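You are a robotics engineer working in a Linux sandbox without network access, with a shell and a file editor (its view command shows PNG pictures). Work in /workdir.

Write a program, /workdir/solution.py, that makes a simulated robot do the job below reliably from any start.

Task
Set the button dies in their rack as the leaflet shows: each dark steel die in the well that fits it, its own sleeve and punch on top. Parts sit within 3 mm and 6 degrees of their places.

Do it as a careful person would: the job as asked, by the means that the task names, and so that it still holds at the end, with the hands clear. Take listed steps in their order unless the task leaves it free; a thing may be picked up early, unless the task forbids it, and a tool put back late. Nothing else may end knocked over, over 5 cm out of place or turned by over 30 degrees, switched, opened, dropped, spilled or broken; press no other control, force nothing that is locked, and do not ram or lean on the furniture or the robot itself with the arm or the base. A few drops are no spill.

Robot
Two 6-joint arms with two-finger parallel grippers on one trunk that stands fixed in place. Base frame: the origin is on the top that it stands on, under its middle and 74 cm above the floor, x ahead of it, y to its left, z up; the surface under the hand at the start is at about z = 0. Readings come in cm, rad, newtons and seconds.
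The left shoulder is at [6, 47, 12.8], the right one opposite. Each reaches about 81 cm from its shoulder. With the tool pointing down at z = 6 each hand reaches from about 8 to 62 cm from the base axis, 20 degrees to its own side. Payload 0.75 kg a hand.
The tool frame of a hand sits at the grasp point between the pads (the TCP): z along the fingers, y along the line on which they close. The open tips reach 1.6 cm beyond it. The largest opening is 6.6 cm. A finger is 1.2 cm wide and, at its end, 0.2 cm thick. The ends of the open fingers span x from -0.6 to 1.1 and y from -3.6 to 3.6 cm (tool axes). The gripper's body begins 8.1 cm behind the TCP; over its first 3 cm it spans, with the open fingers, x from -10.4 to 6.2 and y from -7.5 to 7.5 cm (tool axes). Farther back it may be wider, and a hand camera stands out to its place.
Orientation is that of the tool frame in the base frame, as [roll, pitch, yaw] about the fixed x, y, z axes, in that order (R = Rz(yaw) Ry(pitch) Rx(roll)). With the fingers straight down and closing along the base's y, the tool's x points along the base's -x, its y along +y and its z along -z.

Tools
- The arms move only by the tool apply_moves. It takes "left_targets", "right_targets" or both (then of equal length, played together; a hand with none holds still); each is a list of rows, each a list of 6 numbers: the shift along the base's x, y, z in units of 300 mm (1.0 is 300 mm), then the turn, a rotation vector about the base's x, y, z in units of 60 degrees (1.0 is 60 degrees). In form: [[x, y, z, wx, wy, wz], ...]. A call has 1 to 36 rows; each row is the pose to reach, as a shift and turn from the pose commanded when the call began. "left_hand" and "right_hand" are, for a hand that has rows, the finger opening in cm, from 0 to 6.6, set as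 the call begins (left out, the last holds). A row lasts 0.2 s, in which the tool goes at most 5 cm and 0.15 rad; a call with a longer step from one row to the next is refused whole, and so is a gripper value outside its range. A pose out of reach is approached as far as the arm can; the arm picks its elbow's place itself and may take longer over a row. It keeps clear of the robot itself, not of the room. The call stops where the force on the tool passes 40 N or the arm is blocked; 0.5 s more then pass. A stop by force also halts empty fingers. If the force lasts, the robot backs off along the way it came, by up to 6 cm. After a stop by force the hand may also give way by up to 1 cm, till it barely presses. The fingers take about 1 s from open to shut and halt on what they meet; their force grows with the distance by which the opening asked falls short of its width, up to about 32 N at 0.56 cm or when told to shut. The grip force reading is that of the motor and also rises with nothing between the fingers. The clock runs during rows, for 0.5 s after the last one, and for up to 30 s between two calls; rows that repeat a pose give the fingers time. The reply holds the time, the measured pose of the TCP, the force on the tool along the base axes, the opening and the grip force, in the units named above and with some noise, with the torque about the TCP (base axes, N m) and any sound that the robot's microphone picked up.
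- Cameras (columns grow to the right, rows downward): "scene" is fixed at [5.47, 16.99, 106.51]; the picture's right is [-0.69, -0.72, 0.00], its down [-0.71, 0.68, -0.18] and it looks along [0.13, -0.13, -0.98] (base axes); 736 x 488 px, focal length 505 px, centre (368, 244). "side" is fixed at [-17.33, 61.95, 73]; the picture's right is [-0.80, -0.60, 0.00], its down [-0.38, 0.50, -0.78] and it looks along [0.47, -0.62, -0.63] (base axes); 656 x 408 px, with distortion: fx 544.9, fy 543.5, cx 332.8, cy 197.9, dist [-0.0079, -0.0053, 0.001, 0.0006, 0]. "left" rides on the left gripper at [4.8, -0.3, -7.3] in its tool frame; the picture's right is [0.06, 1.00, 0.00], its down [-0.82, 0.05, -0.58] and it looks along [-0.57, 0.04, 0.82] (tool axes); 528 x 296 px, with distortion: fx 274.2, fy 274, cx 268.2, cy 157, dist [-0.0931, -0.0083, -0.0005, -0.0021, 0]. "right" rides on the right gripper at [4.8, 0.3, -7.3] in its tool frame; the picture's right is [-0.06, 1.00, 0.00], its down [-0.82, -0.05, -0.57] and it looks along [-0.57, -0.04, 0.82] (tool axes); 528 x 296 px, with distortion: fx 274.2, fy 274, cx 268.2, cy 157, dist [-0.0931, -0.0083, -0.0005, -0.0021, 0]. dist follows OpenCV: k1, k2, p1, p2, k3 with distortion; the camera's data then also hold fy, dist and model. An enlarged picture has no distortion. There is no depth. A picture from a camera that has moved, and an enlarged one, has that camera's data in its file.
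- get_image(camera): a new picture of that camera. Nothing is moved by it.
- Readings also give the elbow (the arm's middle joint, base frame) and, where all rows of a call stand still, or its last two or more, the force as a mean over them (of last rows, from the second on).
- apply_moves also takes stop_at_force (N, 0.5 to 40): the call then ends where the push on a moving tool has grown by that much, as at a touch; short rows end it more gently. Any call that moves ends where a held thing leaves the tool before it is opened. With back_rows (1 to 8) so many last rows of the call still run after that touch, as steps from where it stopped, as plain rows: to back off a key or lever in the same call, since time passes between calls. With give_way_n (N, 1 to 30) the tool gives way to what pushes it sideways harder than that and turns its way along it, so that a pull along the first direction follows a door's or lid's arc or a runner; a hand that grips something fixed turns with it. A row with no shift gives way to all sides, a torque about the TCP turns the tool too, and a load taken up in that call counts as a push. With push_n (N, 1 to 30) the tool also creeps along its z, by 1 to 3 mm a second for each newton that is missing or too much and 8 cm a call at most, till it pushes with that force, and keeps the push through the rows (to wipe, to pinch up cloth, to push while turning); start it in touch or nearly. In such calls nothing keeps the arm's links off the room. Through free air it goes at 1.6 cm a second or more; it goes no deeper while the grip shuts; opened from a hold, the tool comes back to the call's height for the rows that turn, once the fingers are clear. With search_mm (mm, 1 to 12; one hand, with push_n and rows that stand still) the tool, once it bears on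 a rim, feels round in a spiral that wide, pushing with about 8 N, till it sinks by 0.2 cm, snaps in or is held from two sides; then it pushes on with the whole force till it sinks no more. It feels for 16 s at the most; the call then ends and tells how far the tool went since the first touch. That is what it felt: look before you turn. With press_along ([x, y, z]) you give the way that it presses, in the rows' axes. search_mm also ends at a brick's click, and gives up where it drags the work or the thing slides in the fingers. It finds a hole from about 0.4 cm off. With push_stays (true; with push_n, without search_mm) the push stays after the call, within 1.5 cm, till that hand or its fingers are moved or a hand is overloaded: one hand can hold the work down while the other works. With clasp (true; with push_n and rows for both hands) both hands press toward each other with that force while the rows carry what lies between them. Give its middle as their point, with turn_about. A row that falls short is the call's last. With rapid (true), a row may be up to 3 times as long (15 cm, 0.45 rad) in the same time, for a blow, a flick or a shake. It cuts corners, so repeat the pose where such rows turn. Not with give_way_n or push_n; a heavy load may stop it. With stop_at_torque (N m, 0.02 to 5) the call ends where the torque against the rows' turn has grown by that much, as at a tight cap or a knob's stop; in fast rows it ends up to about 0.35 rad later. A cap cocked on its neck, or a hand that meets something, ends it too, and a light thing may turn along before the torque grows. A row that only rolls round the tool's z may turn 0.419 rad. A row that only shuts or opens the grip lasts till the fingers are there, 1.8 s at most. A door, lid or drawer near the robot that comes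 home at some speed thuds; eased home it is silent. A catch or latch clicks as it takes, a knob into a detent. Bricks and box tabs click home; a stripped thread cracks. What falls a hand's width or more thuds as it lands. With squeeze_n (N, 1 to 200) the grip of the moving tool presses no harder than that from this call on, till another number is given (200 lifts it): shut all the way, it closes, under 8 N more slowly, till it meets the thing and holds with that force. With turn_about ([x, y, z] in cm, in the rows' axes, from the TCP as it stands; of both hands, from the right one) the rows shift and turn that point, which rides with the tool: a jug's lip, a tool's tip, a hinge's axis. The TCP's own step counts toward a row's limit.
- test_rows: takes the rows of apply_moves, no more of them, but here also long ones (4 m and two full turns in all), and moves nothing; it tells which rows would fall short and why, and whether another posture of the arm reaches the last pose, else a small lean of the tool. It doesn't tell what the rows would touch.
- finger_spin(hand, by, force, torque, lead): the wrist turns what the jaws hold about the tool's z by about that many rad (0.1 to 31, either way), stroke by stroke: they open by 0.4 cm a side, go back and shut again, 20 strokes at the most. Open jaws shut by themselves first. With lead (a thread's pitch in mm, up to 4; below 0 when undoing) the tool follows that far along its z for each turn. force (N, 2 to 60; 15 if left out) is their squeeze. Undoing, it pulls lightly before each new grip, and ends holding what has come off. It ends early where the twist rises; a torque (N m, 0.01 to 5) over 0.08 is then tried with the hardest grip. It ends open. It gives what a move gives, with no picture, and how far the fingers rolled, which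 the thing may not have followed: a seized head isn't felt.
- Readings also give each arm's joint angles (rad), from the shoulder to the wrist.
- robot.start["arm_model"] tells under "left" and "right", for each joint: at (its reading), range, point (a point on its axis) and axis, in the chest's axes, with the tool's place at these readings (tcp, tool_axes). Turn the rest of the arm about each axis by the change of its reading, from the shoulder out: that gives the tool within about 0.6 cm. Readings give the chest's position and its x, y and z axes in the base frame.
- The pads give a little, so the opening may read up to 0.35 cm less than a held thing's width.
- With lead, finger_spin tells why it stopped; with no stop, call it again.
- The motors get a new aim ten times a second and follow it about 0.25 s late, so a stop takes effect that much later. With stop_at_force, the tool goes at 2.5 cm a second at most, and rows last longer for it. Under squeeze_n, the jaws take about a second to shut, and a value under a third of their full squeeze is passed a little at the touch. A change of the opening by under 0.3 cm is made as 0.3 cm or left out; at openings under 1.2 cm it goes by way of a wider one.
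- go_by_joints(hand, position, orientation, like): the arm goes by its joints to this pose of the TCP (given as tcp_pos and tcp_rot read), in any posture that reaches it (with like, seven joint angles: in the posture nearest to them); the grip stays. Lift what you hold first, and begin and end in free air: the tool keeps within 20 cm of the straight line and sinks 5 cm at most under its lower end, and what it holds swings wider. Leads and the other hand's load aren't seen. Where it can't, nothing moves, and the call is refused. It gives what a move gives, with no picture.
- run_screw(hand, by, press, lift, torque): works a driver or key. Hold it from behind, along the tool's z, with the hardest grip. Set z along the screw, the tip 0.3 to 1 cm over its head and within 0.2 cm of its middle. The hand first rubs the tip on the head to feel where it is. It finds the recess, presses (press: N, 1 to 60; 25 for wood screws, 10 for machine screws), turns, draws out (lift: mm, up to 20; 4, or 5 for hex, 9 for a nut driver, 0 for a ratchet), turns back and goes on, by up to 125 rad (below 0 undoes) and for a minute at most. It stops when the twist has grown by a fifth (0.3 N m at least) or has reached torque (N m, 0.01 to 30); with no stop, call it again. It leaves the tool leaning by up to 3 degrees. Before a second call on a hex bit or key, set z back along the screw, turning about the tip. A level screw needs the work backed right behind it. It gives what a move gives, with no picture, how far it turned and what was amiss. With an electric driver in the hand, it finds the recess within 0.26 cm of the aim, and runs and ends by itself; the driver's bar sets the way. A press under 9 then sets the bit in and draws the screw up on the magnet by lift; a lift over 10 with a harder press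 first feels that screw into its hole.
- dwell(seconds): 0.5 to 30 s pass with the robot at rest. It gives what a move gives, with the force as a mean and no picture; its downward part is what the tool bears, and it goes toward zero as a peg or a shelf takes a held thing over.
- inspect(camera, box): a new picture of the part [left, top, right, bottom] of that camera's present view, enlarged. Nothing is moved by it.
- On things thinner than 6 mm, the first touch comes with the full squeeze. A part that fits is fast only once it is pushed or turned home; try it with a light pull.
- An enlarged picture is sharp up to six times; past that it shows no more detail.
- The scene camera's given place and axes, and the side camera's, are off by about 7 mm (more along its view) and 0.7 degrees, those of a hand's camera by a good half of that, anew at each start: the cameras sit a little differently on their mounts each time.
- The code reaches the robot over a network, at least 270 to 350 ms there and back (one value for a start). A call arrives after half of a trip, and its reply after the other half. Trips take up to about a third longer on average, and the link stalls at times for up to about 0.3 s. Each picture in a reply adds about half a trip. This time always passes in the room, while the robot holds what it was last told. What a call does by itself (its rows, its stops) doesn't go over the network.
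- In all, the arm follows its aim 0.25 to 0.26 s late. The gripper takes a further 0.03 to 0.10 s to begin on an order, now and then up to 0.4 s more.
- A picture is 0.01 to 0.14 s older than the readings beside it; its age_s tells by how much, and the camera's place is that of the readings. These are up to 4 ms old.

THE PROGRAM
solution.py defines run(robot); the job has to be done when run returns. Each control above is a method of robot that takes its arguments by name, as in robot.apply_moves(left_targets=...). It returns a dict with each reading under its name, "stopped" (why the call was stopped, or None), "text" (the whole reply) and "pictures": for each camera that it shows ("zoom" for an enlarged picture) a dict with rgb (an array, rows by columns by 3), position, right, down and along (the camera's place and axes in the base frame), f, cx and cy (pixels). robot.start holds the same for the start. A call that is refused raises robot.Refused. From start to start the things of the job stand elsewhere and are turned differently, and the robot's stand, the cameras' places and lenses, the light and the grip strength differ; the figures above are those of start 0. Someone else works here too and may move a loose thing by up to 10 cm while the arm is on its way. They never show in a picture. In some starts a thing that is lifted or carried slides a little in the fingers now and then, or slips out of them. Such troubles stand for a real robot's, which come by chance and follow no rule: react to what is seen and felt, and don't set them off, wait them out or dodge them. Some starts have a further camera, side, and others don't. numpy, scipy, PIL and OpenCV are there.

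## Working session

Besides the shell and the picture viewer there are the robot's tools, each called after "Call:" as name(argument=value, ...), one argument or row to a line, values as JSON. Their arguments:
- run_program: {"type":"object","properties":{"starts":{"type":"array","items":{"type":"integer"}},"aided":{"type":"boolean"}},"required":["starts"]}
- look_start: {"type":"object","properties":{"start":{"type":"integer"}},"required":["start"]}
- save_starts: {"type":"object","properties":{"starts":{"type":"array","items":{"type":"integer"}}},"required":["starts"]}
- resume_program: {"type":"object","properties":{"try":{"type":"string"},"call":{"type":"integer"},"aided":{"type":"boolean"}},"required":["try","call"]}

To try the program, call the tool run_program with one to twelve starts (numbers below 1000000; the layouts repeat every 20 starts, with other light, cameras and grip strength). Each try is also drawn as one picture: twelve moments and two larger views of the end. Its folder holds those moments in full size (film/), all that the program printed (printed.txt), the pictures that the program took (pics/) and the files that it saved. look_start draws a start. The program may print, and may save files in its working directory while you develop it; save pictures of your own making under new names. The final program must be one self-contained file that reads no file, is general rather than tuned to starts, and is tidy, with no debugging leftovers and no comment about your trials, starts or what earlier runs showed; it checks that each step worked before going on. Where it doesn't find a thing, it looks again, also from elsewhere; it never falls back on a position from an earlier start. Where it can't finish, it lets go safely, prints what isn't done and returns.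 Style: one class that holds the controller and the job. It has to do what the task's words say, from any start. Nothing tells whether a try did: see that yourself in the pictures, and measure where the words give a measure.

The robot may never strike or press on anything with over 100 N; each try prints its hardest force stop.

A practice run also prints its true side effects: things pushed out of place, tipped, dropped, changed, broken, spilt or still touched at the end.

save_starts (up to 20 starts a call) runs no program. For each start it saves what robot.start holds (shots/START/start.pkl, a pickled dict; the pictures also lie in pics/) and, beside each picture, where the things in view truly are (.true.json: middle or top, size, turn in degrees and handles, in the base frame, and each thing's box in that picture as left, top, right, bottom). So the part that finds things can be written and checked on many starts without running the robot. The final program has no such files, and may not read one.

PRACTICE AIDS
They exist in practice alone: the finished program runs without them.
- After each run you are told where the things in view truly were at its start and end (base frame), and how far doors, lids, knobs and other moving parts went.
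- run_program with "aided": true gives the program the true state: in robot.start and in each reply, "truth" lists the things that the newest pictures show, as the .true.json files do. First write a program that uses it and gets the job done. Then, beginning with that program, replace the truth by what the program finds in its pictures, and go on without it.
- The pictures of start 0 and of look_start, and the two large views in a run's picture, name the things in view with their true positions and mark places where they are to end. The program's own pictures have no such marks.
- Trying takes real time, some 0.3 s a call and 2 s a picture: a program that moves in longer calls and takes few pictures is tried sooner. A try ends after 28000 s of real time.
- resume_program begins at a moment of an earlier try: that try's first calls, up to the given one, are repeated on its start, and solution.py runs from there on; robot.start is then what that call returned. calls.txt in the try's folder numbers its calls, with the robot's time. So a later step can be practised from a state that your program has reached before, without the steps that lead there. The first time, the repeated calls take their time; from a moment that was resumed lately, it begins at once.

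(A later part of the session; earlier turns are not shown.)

```bash
cd /workdir; ls; wc -l dev/*.py; cat mk.sh; cat dev/a_geo.py
```

```text
G.pkl
__pycache__
an1.py
an10.py
an11.py
an12.py
an13.py
an14.py
an2.py
an3.py
an4.py
an5.py
an6.py
an7.py
an8.py
an9.py
an9b.py
cache
cam.py
dev
dev_bak1
ed.py
exp2.py
exp_base.py
kin.py
lg.py
lib.py
mk.sh
montage.py
o0.txt
o1.txt
parts_scene.pkl
pics
rackfit.pkl
rp.py
runs
shots
show.py
solution.py
start0
t1.py
t10.py
t11.py
t12.py
t13.py
t14.py
t15.py
t16.py
t17.py
t18.py
t19.py
t2.py
t20.py
t21.py
t22.py
t23.py
t24.py
t25.py
t26.py
t3.py
t4.py
t5.py
t6.py
t7.py
t8.py
t9.py
v1.py
view
vis0.py
  104 dev/a_geo.py
  262 dev/b_vis.py
  116 dev/c_parts.py
  217 dev/d_survey.py
  231 dev/e_plan.py
  518 dev/f_job.py
    4 dev/g_run.py
   65 dev/y_debug.py
   14 dev/z_drop.py
   14 dev/z_hide.py
 1545 total
#!/bin/bash
cd /workdir/dev
if [ "$1" = final ]; then cat [a-g]_*.py > ../solution.py; else cat [a-f]_*.py y_debug.py $1 > ../solution.py; fi
python3 -m py_compile ../solution.py && wc -l ../solution.py
"""Sets five button dies, their sleeves and their punches in the rack. Lengths are in cm."""
from contextlib import suppress
from itertools import product, takewhile
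from types import SimpleNamespace as Record

import cv2
import numpy as np
from scipy.ndimage import median_filter
from scipy.optimize import linear_sum_assignment
from scipy.spatial.transform import Rotation

X, Y, Z = np.eye(3)
SIDE = {"left": 1, "right": -1}

# The arm: link lengths, how far each joint lags behind its command through friction, and how far it droops per cm of reach.
SHOULDER = np.array([6.0, 47.0, 12.8])
UPPER_ARM, ELBOW_SET, FOREARM, WRIST = np.hypot(30, 5.955), np.arctan2(5.955, 30), 30.0, 19.97
LAG, DROOP = np.array([[3.2, 13, 8, 2.5, 4.3, 4], [0, 1, 0, 0, 0, 0]]) / 1000
OPEN, TIP, PAD_X = 6.6, 1.6, 0.35
# The robot's two feet and its mast, as (foot, radius, height).
ROBOT = [(np.array([6.0, 47, 0]), 10.5, 14), (np.array([6.0, -47, 0]), 10.5, 14), (np.zeros(3), 6, 30)]

# The set.
SIZES = ("tiny", "small", "medium", "large", "giant")
KINDS = ("die", "sleeve", "punch")
RADIUS = np.array([1.3, 1.55, 1.8, 2.05, 2.3])
HEIGHT = {"die": 3.3, "sleeve": 2.4, "punch": 2.8}
MAT_TOP, RACK_TOP, LEAFLET_LEAN = 1.2, 3.4, 0.49
# Over the rack's top: the foot of a seated part, and the rim that the foot passes on its way there.
SEAT = {"die": -1.2, "sleeve": 1.2, "punch": 2.25}
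RIM = {"die": 0.0, "sleeve": 2.1, "punch": 3.6}
WELLS = np.array([[0.6, y, 0.0] for y in (11.4, 6.75, 1.6, -4.05, -10.2)])


def unit(v):
    return v / np.maximum(np.linalg.norm(v, axis=-1, keepdims=True), 1e-9)


def lattice(*axes):
    return np.stack(np.meshgrid(*axes), -1).reshape(-1, len(axes))


def away(point, places):
    return all(np.linalg.norm((point - place)[:2]) > 2.1 for place in places)


def turn(vector):
    return cv2.Rodrigues(np.asarray(vector, float))[0]


def turn_of(matrix):
    return Rotation.from_matrix(matrix).as_rotvec()


def rot_y(a):
    c, s = np.cos(a), np.sin(a)
    return np.array([[c, 0, s], [0, 1, 0], [-s, 0, c]])


def rot_z(a):
    c, s = np.cos(a), np.sin(a)
    return np.array([[c, -s, 0], [s, c, 0], [0, 0, 1]])


def down(yaw=0.0, tilt=0.0):
    """Tool axes with the fingers down; a positive tilt swings them toward the camera's side."""
    return rot_z(yaw) @ np.diag([-1.0, 1, -1]) @ rot_y(tilt)


def frame_about(axis):
    """Some axes whose z is the given one."""
    x = unit(np.cross(Y if abs(axis[1]) < 0.9 else X, axis))
    return np.column_stack([x, np.cross(axis, x), axis])


def forward(hand, q):
    s = SIDE[hand]
    base = rot_z(-s * q[0])
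    fore = base @ rot_y(q[1] + q[2])
    tool = fore @ rot_z(-s * q[3]) @ rot_y(q[4]) @ rot_z(-s * q[5])
    elbow = SHOULDER * [1, s, 1] + (base @ rot_y(q[1] + ELBOW_SET))[:, 2] * UPPER_ARM
    return elbow + fore[:, 2] * FOREARM + tool[:, 2] * WRIST, tool


def inverse(hand, p, R):
    s = SIDE[hand]
    w = p - R[:, 2] * WRIST - SHOULDER * [1, s, 1]
    heading = np.arctan2(w[1], w[0])
    bend = np.arccos(np.clip((w @ w - UPPER_ARM ** 2 - FOREARM ** 2) / (2 * UPPER_ARM * FOREARM), -1, 1))
    lean = np.arctan2(np.hypot(w[0], w[1]), w[2]) - np.arctan2(FOREARM * np.sin(bend), UPPER_ARM + FOREARM * np.cos(bend))
    M = (rot_z(heading) @ rot_y(lean + bend)).T @ R
    return np.array([-s * heading, lean - ELBOW_SET, bend + ELBOW_SET, -s * np.arctan2(M[1, 2], M[0, 2]),
                     np.arccos(np.clip(M[2, 2], -1, 1)), -s * np.arctan2(M[2, 1], -M[2, 0])])


def outreach(q):
    """How far the wrist stands out from the shoulder."""
    return UPPER_ARM * np.sin(q[1] + ELBOW_SET) + FOREARM * np.sin(q[1] + q[2])


def jacobian(hand, q):
    p, R = forward(hand, q)
    moved = [forward(hand, q + 1e-5 * e) for e in np.eye(6)]
    return np.array([np.r_[p1 - p, turn_of(R1 @ R.T)] for p1, R1 in moved]).T / 1e-5
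```

```bash
cd /workdir; cat dev/e_plan.py
```

```text
# Planning. The room is a map of heights, widened by each of these margins in turn.
MARGINS = (0.1, 0.3, 0.6, 1.0, 1.6)
CRAMP = (np.inf, 8, 3, 1, 0.3, 0)
JOINT_LIMITS = np.array([[-2.6, -1.7, ELBOW_SET + 0.3, -2.4, 0.25, -2.85], [2.6, 1.15, 2.95, 2.4, 2.1, 2.85]])
# How far over its foot the pads take a part, and how far their ends reach beyond that.
WAIST, GRIP_DEPTH = {"die": 1.6, "sleeve": 1.2, "punch": 2.05}, 0.5
# How far the tool can tilt either way with its fingers at the table.
LEAN = (-0.87, 0.7)
# How far over a grasp the hand waits, and how far it may dip under its way while it travels.
HOVER, DIP = 4.0, 1.0


def by_ends(grip):
    """Whether a part that lies so in the tool's axes has its end faces to the pads."""
    return abs(grip.R[1, 2]) > 0.7


def grip_width(part, grip):
    return HEIGHT[part.kind] if by_ends(grip) else 2 * RADIUS[part.size] - 0.4 * (part.kind == "punch")


def safe_tilt(part):
    """Let go with no more tilt than this, a part falls back on its foot."""
    return 0.5 * np.arctan2(RADIUS[part.size] - RIMS[part.kind][0][0], 1.65 if part.kind == "punch" else 1.4)


def gripper_hull(width):
    """Points on a gripper, in its tool axes."""
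    u, v, rise = lattice([0, 0.33, 0.67, 1], [0, 1], np.r_[0:3:0.4, 3:8:0.8]).T
    finger = np.stack([-0.13 - 0.34 * rise + u * (1.01 + 0.54 * rise), width / 2 + v * (0.15 + 0.44 * rise), TIP - rise], 1)
    body = lattice(np.linspace(-10.4, 6.2, 9), np.linspace(-7.5, 7.5, 8), [-8.1, -11.1])
    camera = lattice([3, 4.8, 6.5], [-2, 0, 2], [-6.1])
    wrist = [circle(-Z * z, 6, 12)[0] for z in (15, 20, 24)]
    return np.vstack([finger, finger * [1, -1, 1], body, camera, camera * [1.2, 1, 1.3]] + wrist)


def part_hull(part, pose):
    rims = [circle(Z * (z - HEIGHT[part.kind] / 2), RADIUS[part.size] - inset, 16)[0] for inset, z in RIMS[part.kind]]
    return np.vstack(rims) @ pose.R.T + pose.t


def height_map(table, rack, parts):
    heights = np.max([MAT_TOP * table.mat, 11 * table.clutter, table.leaflet], 0).astype(np.float32)
    bodies = [circle(foot + Z * high, r)[0] for foot, r, high in ROBOT] + [RACK_EDGES[0] @ rack.R.T + rack.t]
    for points in bodies + [part_hull(part, part) for part in parts]:
        outline = cv2.convexHull(np.stack(table_cell(table, points)[::-1], 1).astype(np.int32))
        heights = np.maximum(heights, cv2.fillConvexPoly(np.zeros_like(heights), outline, float(points[:, 2].max())))
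    widened = np.stack([cv2.dilate(heights, disc(2 * m)) + 0.1 + m / 4 for m in MARGINS], -1)
    return Record(table=table, heights=heights, widened=widened)


def cramp(room, points):
    """The cost of being this close to things: infinite if the points touch them."""
    return CRAMP[(room.widened[table_cell(room.table, points)] < points[:, 2:]).all(0).sum()]


def rests(room, part, pose):
    """Whether a part in this pose neither floats nor is sunk in the table."""
    points = part_hull(part, pose)
    cells = table_cell(room.table, points)
    floor = cv2.erode(np.maximum(np.minimum(room.heights, MAT_TOP), room.table.leaflet), disc(2))
    return (points[:, 2] - room.widened[cells][:, 3]).min() < 0.3 and (points[:, 2] - floor[cells]).min() > -0.65


def joints(arm, p, R):
    """The joint readings at which the arm's tool truly has this pose."""
    return inverse(arm.hand, p - np.r_[arm.error[6:], 0], R) - arm.error[:6]


def tool_at(arm, q):
    p, R = forward(arm.hand, q + arm.error[:6])
    return p + np.r_[arm.error[6:], 0], R


def strain(arm, R, *places):
    """The cost of poses for being near the ends of the joints' ranges: infinite beyond them."""
    q = np.array([joints(arm, p, R) for p in places])
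    spare = np.minimum(q - JOINT_LIMITS[0], JOINT_LIMITS[1] - q).min(0)
    return np.inf if spare.min() < 0 else np.sum(np.maximum(1 - spare / 0.3, 0) ** 2) + 0.1 * np.abs(q[0, [3, 5]]).sum()


def slant_of(grip):
    """The tilt of the tool at which a part that lies so in its axes stands upright."""
    return np.arctan2(grip.R[0, 2], -grip.R[2, 2])


def foot_of(part, pose):
    return pose.t - pose.R[:, 2] * HEIGHT[part.kind] / 2


def seat_pose(arm, rack, part, grip, gap):
    """The tool's pose that holds a part upright with its foot so far over the rim of its seat."""
    R = rack.R @ down(-SIDE[arm.hand] * np.pi / 2 * np.sign(rack.R[0, 0]), slant_of(grip))
    return seat_of(rack, part, RIM[part.kind] + gap) - R @ foot_of(part, grip), R


def can_seat(arm, rack, part, grip):
    p, R = seat_pose(arm, rack, part, grip, 2.5)
    return not by_ends(grip) and abs(slant_of(grip)) < 0.25 and strain(arm, R, p) < 0.8


def grips(part):
    """The ways in which a part may lie in the tool's axes once it is taken, each with its cost."""
    upright, pad = tilt_of(part.R) < 0.1, X * PAD_X + Z * (TIP - GRIP_DEPTH)
    for slant, shallow in product(np.radians([0, -10, 10, -20, 20, -30, 30] if upright else np.r_[-175:181:5]), (0, 0.45)):
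        if not shallow or stands(part.R):
            R = down(0, slant).T
            grip = Record(R=R, t=pad + R[:, 2] * (HEIGHT[part.kind] / 2 - WAIST[part.kind]) + Z * shallow, turn=R.T)
            if part.kind == "sleeve" and abs(slant) > np.pi / 2:
                grip.R, slant = down(0, slant - np.pi).T, slant - np.pi * np.sign(slant)
            left_over = abs(slant - np.clip(slant, *LEAN))
            yield (6 if upright else 2) * abs(slant) + 6 * left_over + 6 * (left_over > 0.8 * safe_tilt(part)) + 6 * shallow, grip
    for side in (-1, 1) if abs(part.R[2, 2]) < 0.4 else ():
        R = turn(X * side * np.pi / 2)
        yield 16, Record(R=R, t=pad + Z * (RADIUS[part.size] - 0.25) * (part.kind == "sleeve"), turn=R.T)


def plan_grasp(arms, room, rack, part):
    """The best way to take a part, or None."""
    best, sweeps = Record(cost=np.inf), {}
    for price, grip in sorted(grips(part), key=lambda way: way[0]):
        widths = [min(grip_width(part, grip) + 2 * gap, OPEN) for gap in (0.8, 0.45)]
        for width in set(widths) - set(sweeps):
            sweeps[width] = np.vstack([gripper_hull(width) - Z * back for back in (0, HOVER / 2, HOVER)])
        prices = [price + 6 * (not can_seat(arm, rack, part, grip)) + 0.3 * arm.parked for arm in arms]
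        for spin in np.arctan2(part.R[2, 1], part.R[2, 0]) + np.arange(24) * np.pi / 12:
            R = part.R @ rot_z(spin) @ grip.turn
            p = part.t - R @ grip.t
            for arm, cost in zip(arms, np.add(prices, 4 * R[2, 1] ** 2 + by_ends(grip) * (1 + R[2, 2]))):
                if R[2, 2] < -0.55 and abs(R[2, 1]) < 0.6 and cost < best.cost:
                    cost += strain(arm, R, p, p - HOVER * R[:, 2] + Z)
                    for width, extra in zip(widths, (0, 1.5)):
                        if cost + extra < best.cost and (total := cost + extra + cramp(room, sweeps[width] @ R.T + p)) < best.cost:
                            best = Record(cost=total, arm=arm, p=p, R=R, width=width, grip=grip)
    return best if best.cost < np.inf else None


def free_spots(room):
    """Level places on the table or the mat, and the cost of what stands near each."""
    heights, pick = room.heights, np.s_[::8, ::8]
    free = (cv2.erode(heights, disc(5.6)) >= cv2.dilate(heights, disc(7)) - 0.01) & room.table.open & room.table.shown & (heights < MAT_TOP + 0.1)
    near = sum((cv2.dilate(heights, disc(across)) > heights + 0.1)[pick][free[pick]] for across in (8.4, 10))
    return np.c_[GRID[pick][free[pick]], heights[pick][free[pick]] - RACK_TOP] @ room.table.R.T + room.table.t, 0.4 * near


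def plan_set_down(arm, arms, room, rack):
    """Where and how to put the held part down so that it is best taken up again, or None."""
    part, ways = arm.part, []
    for tilt in np.r_[np.clip(slant_of(arm.grip), *LEAN), -0.95:0.8:0.085]:
        axis = down(0, tilt) @ arm.grip.R[:, 2]
        rest = unit(axis * ([0, 0, 1] if abs(axis[2]) > 0.7 else [1, 1, 0]))
        off = np.linalg.norm(axis - rest)
        unsafe = off > (safe_tilt(part) if rest[2] > 0 else 0.12)
        ways.append((8 * (1 - rest[2]) + 5 * off + 0.1 * abs(tilt) + 40 * unsafe, tilt, rest))
    spots, costs = free_spots(room)
    costs += 0.08 * np.linalg.norm(spots - seat_of(rack, part), axis=1) + 0.5 * (spots[:, 2] < 0.5)
    costs += [strain(arm, down(), spot + 8 * Z) for spot in spots]
    hull, options = gripper_hull(min(grip_width(part, arm.grip) + 1.6, OPEN)), []
    for k in np.argsort(costs)[:60]:
        for (price, tilt, rest), yaw in product(sorted(ways, key=lambda way: way[0])[:8], np.arange(12) * np.pi / 6):
            R = down(yaw, tilt)
            p = spots[k] + Z * drop_to_rest(part, R @ arm.grip.R) - R @ arm.grip.t
            cost = price + costs[k] + strain(arm, R, p, p - HOVER * R[:, 2], p + 5 * Z)
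            if cost < np.inf:
                resting = levelled(frame_about(rot_z(yaw) @ rest))
                after = Record(kind=part.kind, size=part.size, R=resting, t=spots[k] + Z * drop_to_rest(part, resting))
                options.append(Record(cost=cost + cramp(room, hull @ R.T + p), p=p, R=R, after=after, key=(k, *resting[:, 2].round(1))))
    best, tried = Record(cost=np.inf), set()
    for option in sorted(options, key=lambda option: option.cost):
        if option.key not in tried and len(tried) < 30 and option.cost + 0.8 < best.cost:
            tried.add(option.key)
            grasp = plan_grasp(arms, room, rack, option.after)
            option.cost += grasp.cost if grasp else 100
            best = min(best, option, key=lambda option: option.cost)
    return best if best.cost < np.inf else None


def plan_look(arms, room, point, distance, unlike=None):
    """A pose from which a hand's camera sees a point from about so far away, unlike an earlier one if given, or None."""
    best, hull = Record(cost=np.inf), gripper_hull(OPEN)
    for arm, tilt, yaw, back in product(arms, (0, 0.3, -0.3, 0.55), np.arange(12) * np.pi / 6, (1, 1.3)):
        R = down(yaw, tilt)
        sight = R @ unit(Z - 0.45 * X)
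        p = point - R @ arm.eye - sight * distance * back
        cost = strain(arm, R, p) + abs(tilt - 0.3) + back + 0.5 * arm.parked + (10 * max(sight @ unlike.sight - 0.8, 0) if unlike else 0)
        if cost < best.cost and (cost := cost + 2 * cramp(room, hull @ R.T + p)) < best.cost:
            best = Record(cost=cost, arm=arm, p=p, R=R, sight=sight)
    return best if best.cost < np.inf else None


def straight(start, goal, step):
    """Poses on the line from one pose to another, at most step apart."""
    (p0, R0), (p1, R1) = start, goal
    spin = turn_of(R1 @ R0.T)
    n = int(max(np.linalg.norm(p1 - p0) / step, np.linalg.norm(spin) / 0.115)) + 1
    return [(p0 + (p1 - p0) * k / n, turn(spin * k / n) @ R0) for k in range(1, n + 1)]


def plan_leg(arm, room, hull, start, goal):
    """Poses that lead from one pose up, across and down to another, as low as the room allows."""
    best = Record(cost=np.inf, poses=[])
    lowest = [(hull @ R[2]).min() + p[2] for p, R in (start, goal)]
    q0, q1 = joints(arm, *start), joints(arm, *goal)
    shares = np.linspace(0, 1, int(max(np.linalg.norm(goal[0] - start[0]) / 2.4, np.abs(q1 - q0).max() / 0.08)) + 3)
    shares = shares ** 2 * (3 - 2 * shares)
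    turns = [tool_at(arm, q0 + s * (q1 - q0))[1] for s in shares]
    for floor, bulge, arch in product((5.6, 6.5, 7.5, 9, 10.5, 13, 18), (0, -6, 6, 12), (0, 3, 7)):
        cost = 0.1 * (floor + abs(bulge) / 2 + arch)
        if cost < best.cost:
            a, b = (pose[0] + Z * max(floor - low, 0) for pose, low in zip((start, goal), lowest))
            poses = [(a + s * (b - a) + np.sin(np.pi * s) * (bulge * X + arch * Z), R) for s, R in zip(shares, turns)]
            points = np.vstack([hull @ R.T + p for p, R in poses])
            cost += 2 * cramp(room, points) + min(cramp(room, points - Z * DIP), 4) + (points[:, 2].min() < 5)
        if cost < best.cost:
            q = np.array([joints(arm, p, R) for p, R in poses])
            if ((q > JOINT_LIMITS[0] - 0.15) & (q < JOINT_LIMITS[1] + 0.1)).all() and np.abs(np.diff(q, axis=0)).max() < 0.5:
                best = Record(cost=cost, poses=straight(start, poses[0], 2) + poses[1:] + straight(poses[-1], goal, 2))
    return best


def plan_path(arm, room, hull, start, goal):
    """The poses on the way from one pose to another, by a pose in free air if need be, or None."""
    ways = [[plan_leg(arm, room, hull, start, goal)]]
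    for share in (0, 0.5, 1) if ways[0][0].cost > 5 else ():
        heading = (1 - share) * joints(arm, *start)[0] + share * joints(arm, *goal)[0]
        via = tool_at(arm, np.array([heading, -0.2, 1.9, 0, np.pi - 1.7, 0]))
        ways.append([plan_leg(arm, room, hull, start, via), plan_leg(arm, room, hull, via, goal)])
    legs = min(ways, key=lambda legs: sum(leg.cost for leg in legs))
    return [pose for leg in legs for pose in leg.poses] if all(leg.poses for leg in legs) else None
```

```bash
cd /workdir; sed -n 1,330p dev/f_job.py
```

```text
# Backing every joint off by this much and coming in again leaves its friction always the same way.
RUN_UP = np.array([13, 36, 28, -20, -22, 20]) / 1000
# The gap under a part as it is aimed, and how far it then goes in while held.
GAP, PLUNGE = 0.45, {"die": 0.9, "sleeve": 0.9, "punch": 1.2}
# The least share of its outline by which a part counts as seen.
SEEN = {"die": 0.5, "sleeve": 0.5, "punch": 0.38}
TRIES = 24


def name_of(part):
    return f"{SIZES[part.size]} {part.kind}"


class DieSetter:
    """Drives the two arms and does the job. A step that goes wrong raises RuntimeError and is taken up anew."""

    def __init__(self, robot):
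        self.robot, self.reading = robot, robot.start
        self.arms = [self.new_arm(hand) for hand in SIDE]
        self.parts = [Record(kind=kind, size=size, R=None, t=None, sure=False, handled=False, seated=False, tries=0, misses=0, searches=0)
                      for kind in KINDS for size in range(len(SIZES))]
        self.rack = self.table = self.scene_drop = None
        self.decoys = []

    def new_arm(self, hand):
        """error: offsets of the six joints and of the base in x and y; sag: how far the joints rest from their commands."""
        arm = Record(hand=hand, error=np.zeros(8), doubt=np.diag(np.r_[np.radians([0.9, 0.5, 0.6, 2, 2, 2]), 1.5, 1.5] ** 2),
                     sag=np.zeros(6), lens=make_view(self.robot.start["pictures"][hand]), part=None, grip=None, parked=False, ready=False)
        p, R = arm.command = self.read(arm)
        arm.eye, arm.axes = (arm.lens.eye - p) @ R, arm.lens.axes @ R
        return arm

    # Moving.

    def read(self, arm):
        return (np.array(self.reading[arm.hand + "_tcp_pos"], float),
                Rotation.from_euler("xyz", self.reading[arm.hand + "_tcp_rot"]).as_matrix())

    def angles(self, arm):
        return inverse(arm.hand, *self.read(arm))

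    def tool(self, arm):
        return tool_at(arm, self.angles(arm))

    def width(self, arm):
        return self.reading[arm.hand + "_width"]

    def send(self, arm, commands, width=None):
        """Plays joint commands as rows, and checks that the arm got through and still holds its part."""
        poses = [arm.command]
        for q in commands:
            poses += straight(poses[-1], forward(arm.hand, q), 4.8)
        poses = poses[1:]
        while poses:
            p0, R0 = arm.command
            rows = [np.r_[(p - p0) / 30, turn_of(R @ R0.T) / (np.pi / 3)].tolist() for p, R in poses[:36]]
            rows = list(takewhile(lambda row: np.linalg.norm(row[3:]) < 2.1, rows))
            options = {} if width is None else {arm.hand + "_hand": float(width)}
            self.reading = self.robot.apply_moves(**{arm.hand + "_targets": rows}, **options)
            arm.command, arm.parked, poses = poses[len(rows) - 1], False, poses[len(rows):]
            trouble = self.reading["stopped"] or (np.linalg.norm(self.read(arm)[0] - arm.command[0]) > 4 and "the arm fell short")
            if trouble:
                arm.command = self.read(arm)
            if arm.part and (trouble or self.width(arm) < grip_width(arm.part, arm.grip) - 0.6):
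                self.check_hold(arm)
            if trouble:
                raise RuntimeError(trouble)

    def check_hold(self, arm):
        self.reading = self.robot.dwell(seconds=1.5)
        if self.width(arm) < grip_width(arm.part, arm.grip) - 0.6:
            arm.part.t, arm.part, self.decoys = None, None, []
            raise RuntimeError("it slipped out of the fingers")

    def follow(self, arm, poses, width=None):
        """Takes the tool through poses, leading each joint by its friction, and learns the sag from where it ends."""
        first = last = self.angles(arm)
        lead = np.clip((inverse(arm.hand, *arm.command) + arm.sag - last) / LAG, -1, 1)
        commands, run = [], np.zeros(6)
        for pose in poses:
            q = joints(arm, *pose)
            run = np.where(run * (q - last) > 0, run, 0) + q - last
            lead, last = np.clip(lead + (q - last) / 0.0013, -1, 1), q
            sag = arm.sag + DROOP * (outreach(q) - outreach(first))
            commands.append(q - sag + LAG * lead)
        self.send(arm, commands, width)
        off = self.angles(arm) - commands[-1]
        arm.sag = np.where(np.abs(run) > 0.004, 0.3 * sag + 0.7 * (off + LAG * lead), np.clip(sag, off - LAG, off + LAG))

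    def go(self, arm, p, R, step=1.2, within=np.inf):
        for _ in range(3):
            self.follow(arm, straight(self.tool(arm), (p, R), step))
            if np.abs(self.tool(arm)[0] - p).max() < within:
                break

    def travel(self, arm, p, R, width=None):
        """Takes the tool to a pose, clear of everything in the room."""
        hull = gripper_hull(max(self.width(arm), width or 0))
        if arm.part:
            hull = np.vstack([hull, part_hull(arm.part, arm.grip)])
        poses = plan_path(arm, self.room(arm.part), hull, self.tool(arm), (p, R))
        if poses is None:
            raise RuntimeError("there is no clear way for the hand")
        self.follow(arm, poses, width)

    def draw_back(self, arm, by=HOVER):
        p, R = self.tool(arm)
        self.go(arm, p - by * R[:, 2], R)

    def set_fingers(self, arm, width):
        self.send(arm, [inverse(arm.hand, *arm.command)] * 2, width)

    def park(self, arm):
        if not arm.parked:
            pose = np.array([22, 61 * SIDE[arm.hand], 27]), down(0.7 * SIDE[arm.hand])
            if self.table:
                self.travel(arm, *pose)
            else:
                self.go(arm, *pose, step=3)
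            arm.parked = True

    def use(self, arm):
        """Clears the other arm away, and has this one measured."""
        self.park(self.arms[arm is self.arms[0]])
        if not arm.ready:
            self.measure_arm(arm)
        return arm

    # Seeing.

    def seated(self):
        return [part for part in self.parts if part.seated]

    def standing(self, but=None):
        """The parts whose places are known."""
        return [part for part in self.parts if part.t is not None and part is not but]

    def room(self, but=None):
        return height_map(self.table, self.rack, self.standing(but))

    def beside(self, part, place):
        """What may hide a part at a place."""
        return [other for other in self.standing(part) if np.linalg.norm(other.t - place) < 7] + [self.rack]

    def look(self, arm, point, size):
        """The hand camera's view of what lies within size of a point."""
        p, R = self.tool(arm)
        lens = changed(arm.lens, eye=p + R @ arm.eye, axes=arm.axes @ R.T)
        whole = np.array(lens.rgb.shape[1::-1])
        half = whole * min(size * lens.f / np.linalg.norm(point - lens.eye) / whole[1], 0.5)
        middle = np.clip(project(lens, point), half, whole - half)
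        reply = self.robot.inspect(camera=arm.hand, box=np.r_[middle - half, middle + half].round().astype(int).tolist())
        self.reading = {**self.reading, **reply}
        p, R = self.tool(arm)
        view = changed(make_view(reply["pictures"]["zoom"]), eye=p + R @ arm.eye, axes=arm.axes @ R.T)
        view.mask = finger_mask(view, p, R, self.width(arm))
        return view

    def measure_arm(self, arm):
        """Finds the camera's place from the fingers in its picture, and the joints' offsets from the rack."""
        side, views = SIDE[arm.hand], []
        self.travel(arm, self.rack.t + [0, 9 * side, 10], down())
        for width in (2.0, OPEN):
            self.set_fingers(arm, width)
            p, R = self.tool(arm)
            view = self.look(arm, p + R[:, 2], 2.9)
            views.append(changed(view, eye=arm.eye, axes=arm.axes, mask=None, width=self.width(arm)))
        fit = fit_fingers(views)
        if fit.score < 0.55:
            raise RuntimeError("the fingers don't show plainly")
        arm.eye, arm.axes = (arm.eye - fit.t) @ fit.R, arm.axes @ fit.R
        for yaw in (0, -side * np.pi / 2):
            self.go(arm, self.rack.t + [0, 10 * side, 9], down(yaw), step=2)
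            self.correct(arm, self.sight_rack(arm, self.look(arm, self.rack.t + Y * 8 * side, 9), 4))
        arm.ready = True

    def sight_rack(self, arm, view, reach):
        """The rack's pose as this view has it."""
        edges, spread = rack_edges(self.seated(), [arm.part] if arm.part else []), [1, 1, 1, 0.05, 0.05, 0.05]
        fit = locate(view, edges, self.rack.R, self.rack.t, spread, reach, 1 + int(reach), 8 if reach > 1 else 4.5)
        if fit.score < (0.6 if arm.ready else 0.75):
            fits = [locate(view, edges, rot_z(yaw) @ self.rack.R, self.rack.t + Z * rise, spread, reach + 1.5, 3, 8)
                    for yaw, rise in product((-0.16, -0.08, 0, 0.08, 0.16), (-0.8, 0, 0.8))]
            fit = max(fit, *fits, key=lambda fit: fit.score)
        if fit.score < 0.45:
            self.rack.sure = False
            raise RuntimeError("the rack isn't where it was")
        return fit

    def correct(self, arm, fit):
        """Corrects the arm's offsets by where its camera saw the rack (a Kalman step)."""
        p, R = self.tool(arm)
        back = self.rack.R @ fit.R.T
        off = np.r_[back @ (p - fit.t) + self.rack.t - p, turn_of(back)]
        H = np.c_[jacobian(arm.hand, self.angles(arm)), np.eye(6, 2)]
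        arm.doubt = arm.doubt + np.diag(np.radians([0.05, 0.05, 0.05, 0.15, 0.15, 0.15, 0, 0]) ** 2)
        gain = arm.doubt @ H.T @ np.linalg.inv(H @ arm.doubt @ H.T + np.diag(np.repeat([0.07, 0.012], 3) ** 2))
        arm.error, arm.doubt = arm.error + gain @ off, arm.doubt - gain @ H @ arm.doubt

    def sight_held(self, arm, view, others=()):
        """Finds how the part lies in the fingers now."""
        part, (p, R) = arm.part, self.tool(arm)
        edges, axes = part_edges(part, others), np.kron(np.eye(2), R)

        def attempt(swing, spread, reach):
            info = axes @ np.diag(np.array([0.3, 0.08, 0.3, 0.012, spread, 0.012]) ** -2.0) @ axes.T
            return locate(view, edges, R @ rot_y(swing) @ arm.grip.R, p + R @ arm.grip.t, info, reach, 2, 4.5)
        fit = attempt(0, 0.03, 0.4)
        if fit.score < SEEN[part.kind] + 0.12 or np.linalg.norm(fit.t - p - R @ arm.grip.t) > 0.2:
            slid = max((attempt(swing, 0.15, 1.2) for swing in (-0.5, -0.25, 0, 0.25, 0.5)), key=lambda fit: fit.score)
            fit = slid if slid.score > fit.score + 0.04 else fit
        if fit.score > 0.6 * SEEN[part.kind]:
            arm.grip = Record(R=R.T @ fit.R, t=(fit.t - p) @ R)
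        part.R, part.t = R @ arm.grip.R, p + R @ arm.grip.t
        return fit

    def scene_view(self):
        """The scene camera's view of the table, enlarged piece by piece, and the rack in it."""
        for arm in self.arms:
            self.park(arm)
        plain = make_view(self.robot.get_image(camera="scene")["pictures"]["scene"])
        rack = self.rack or find_rack(plain, [])
        pieces = int(np.ceil(15 * np.linalg.norm(rack.t - plain.eye) / plain.f))
        size = np.array(plain.rgb.shape[1::-1]) // pieces
        tiles = project(plain, GRID[20:-20:5, 30:-30:5].reshape(-1, 2) @ rack.R[:, :2].T + rack.t) // size
        tiles = np.unique(tiles[((tiles >= 0) & (tiles < pieces)).all(1)].astype(int), axis=0)
        view = stitched([self.robot.inspect(camera="scene", box=np.r_[tile * size, (tile + 1) * size].tolist())["pictures"]["zoom"] for tile in tiles])
        view.eye = view.eye - Z * (self.scene_drop or 0)
        spread = [1, 1, 2 if self.scene_drop is None else 0.05, 0.012, 0.012, 0.03]
        fit = locate(cut(view, rack.t, 20), rack_edges(self.seated()), rack.R, rack.t, spread, 0, 1, 3)
        if fit.score < 0.4:
            rack = find_rack(view, self.seated())
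            fit = locate(cut(view, rack.t, 20), rack_edges(self.seated()), rack.R, on_plane(view, project(view, rack.t), RACK_TOP), spread, 0, 1, 3)
        if fit.score < 0.3:
            raise RuntimeError("the rack isn't to be seen")
        if self.scene_drop is None:
            self.scene_drop = fit.t[2] - RACK_TOP
            view.eye = view.eye - Z * self.scene_drop
        return view, Record(kind="rack", R=rot_z(np.arctan2(fit.R[1, 0], fit.R[0, 0])), t=np.r_[fit.t[:2], RACK_TOP], sure=True)

    def survey(self, bars=(0.48, 0.36)):
        """Maps the table, checks the places known for loose parts, and looks for the other parts."""
        view, self.rack = self.scene_view()
        self.table = map_table(view, self.rack)
        for part in self.standing():
            if part.seated:
                part.t = seat_of(self.rack, part)
            elif not self.shows(view, part, 1.0):
                part.t = None
        identify(view, self.table, self.rack, self.parts, self.decoys, bars, any(part.handled and part.t is None for part in self.parts))
        return view

    def shows(self, view, part, reach):
        """Whether a view has a part within reach of its known place."""
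        near, edges = shrunk(cut(view, part.t, 5.5), part.t, 18), part_edges(part, self.beside(part, part.t))
        fit = locate(near, edges, part.R, part.t, [0.3, 0.3, 0.1, 0.01, 0.01, 0.01], reach, 2, 3)
        return support(near, edges, fit)[0] > SEEN[part.kind]

    def search(self, part):
        """Looks for a part with the scene camera, and then from above the table with the hands' cameras."""
        part.searches += 1
        eager = part.searches % 3 > 0
        self.survey((0.48, 0.36)[:1 + eager])
        for x, y in product((-10, 10), (0, -20, 20, -40, 40)):
            point = np.r_[self.rack.t[:2] + [x, y], 0]
            if part.t is None and (pose := plan_look(self.arms, self.room(), point, 27)):
                self.travel(self.use(pose.arm), pose.p, pose.R, OPEN)
                view = matched(self.look(pose.arm, point, 30), self.table)
                identify(view, self.table, self.rack, self.parts, self.decoys, [0.55], False)
        if part.t is None:
            part.tries += 3
            self.decoys = [] if eager else self.decoys
            raise RuntimeError("it isn't to be seen")

    def examine(self, part):
        """Looks closely at a part's place, from two sides if need be, to learn what lies there and how."""
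        pose = None
        for _ in range(2):
            if pose := plan_look(self.arms, self.room(), part.t, 15, pose):
                self.travel(self.use(pose.arm), pose.p, pose.R, OPEN)
                found, fit = self.recognise(pose.arm, part)
                if fit.score > 0.48 and rests(self.room(part), found, fit):
                    part.t = None
                    return self.note(found, fit)
        self.decoys.append(part.t)
        for other in self.parts:
            if not other.seated and other.kind == part.kind:
                other.t = None
        raise RuntimeError("it isn't where it was")

    def recognise(self, arm, part):
        """The part that the hand's camera shows at this one's place, and its pose."""
        view, others = matched(self.look(arm, part.t, 7), self.table), self.beside(part, part.t)
        if near_rack(self.rack, part.t, 2):
            view = without_rack(aligned(view, self.sight_rack(arm, view, 1.5), self.rack), self.rack, self.seated())
        spots = [close_up(view, part.t, 24)]
        if near_rack(self.rack, part.t, 0.5):
            spots = [close_up(view, np.r_[part.t[:2], RACK_TOP + 1.5 + lift], 24, lift) for lift in (-1.2, 0, 1.2, 2.3, 3.6)]
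        rivals = [other for other in self.parts if other is part or other.t is None or not (other.sure or part.handled)]
        ranking = [(None, rival, spot) for rival, spot in product(rivals, spots)]
        for count, polish in ((len(ranking), 0), (4, 2)):
            ranking = [(fit_part(spot, self.table, self.rack, rival, others, polish=polish), rival, spot) for _, rival, spot in ranking[:count]]
            ranking.sort(key=lambda r: -r[0].evidence * (1.25 if r[1] is part else r[0].score > 0.57 or not polish))
        return ranking[0][1], ranking[0][0]

    def note(self, part, fit):
        """Takes a part's pose from a close look."""
        seat = seat_of(self.rack, part)
        due = all(other.seated for other in self.parts if other.size == part.size and SEAT[other.kind] < SEAT[part.kind])
        part.seated = due and (np.abs(fit.t - seat) < [0.35, 0.35, 0.55]).all() and tilt_of(fit.R) < 0.1
        part.R, part.t, part.sure = (np.eye(3), seat, True) if part.seated else (levelled(fit.R), fit.t, True)

    # Handling.

    def take(self, part):
        """Picks a part up, unless a look from close by shows that the grasp has to be planned anew."""
        room = self.room(part)
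        grasp = plan_grasp(self.arms, room, self.rack, part)
        if grasp is None:
            return self.make_room(part)
        arm, R = self.use(grasp.arm), grasp.R
        self.travel(arm, grasp.p - HOVER * R[:, 2], R, grasp.width)
        spread = [1, 1, 0.6] + [0.012 if stands(part.R) else 0.15] * 3
        fit = locate(self.look(arm, part.t, 4), part_edges(part, self.beside(part, part.t)), part.R, part.t, spread, 2, 3, 4.5)
        if fit.score < SEEN[part.kind] or not rests(room, part, fit):
            part.sure = False
            return
        axis = fit.R[:, 2] @ R
```

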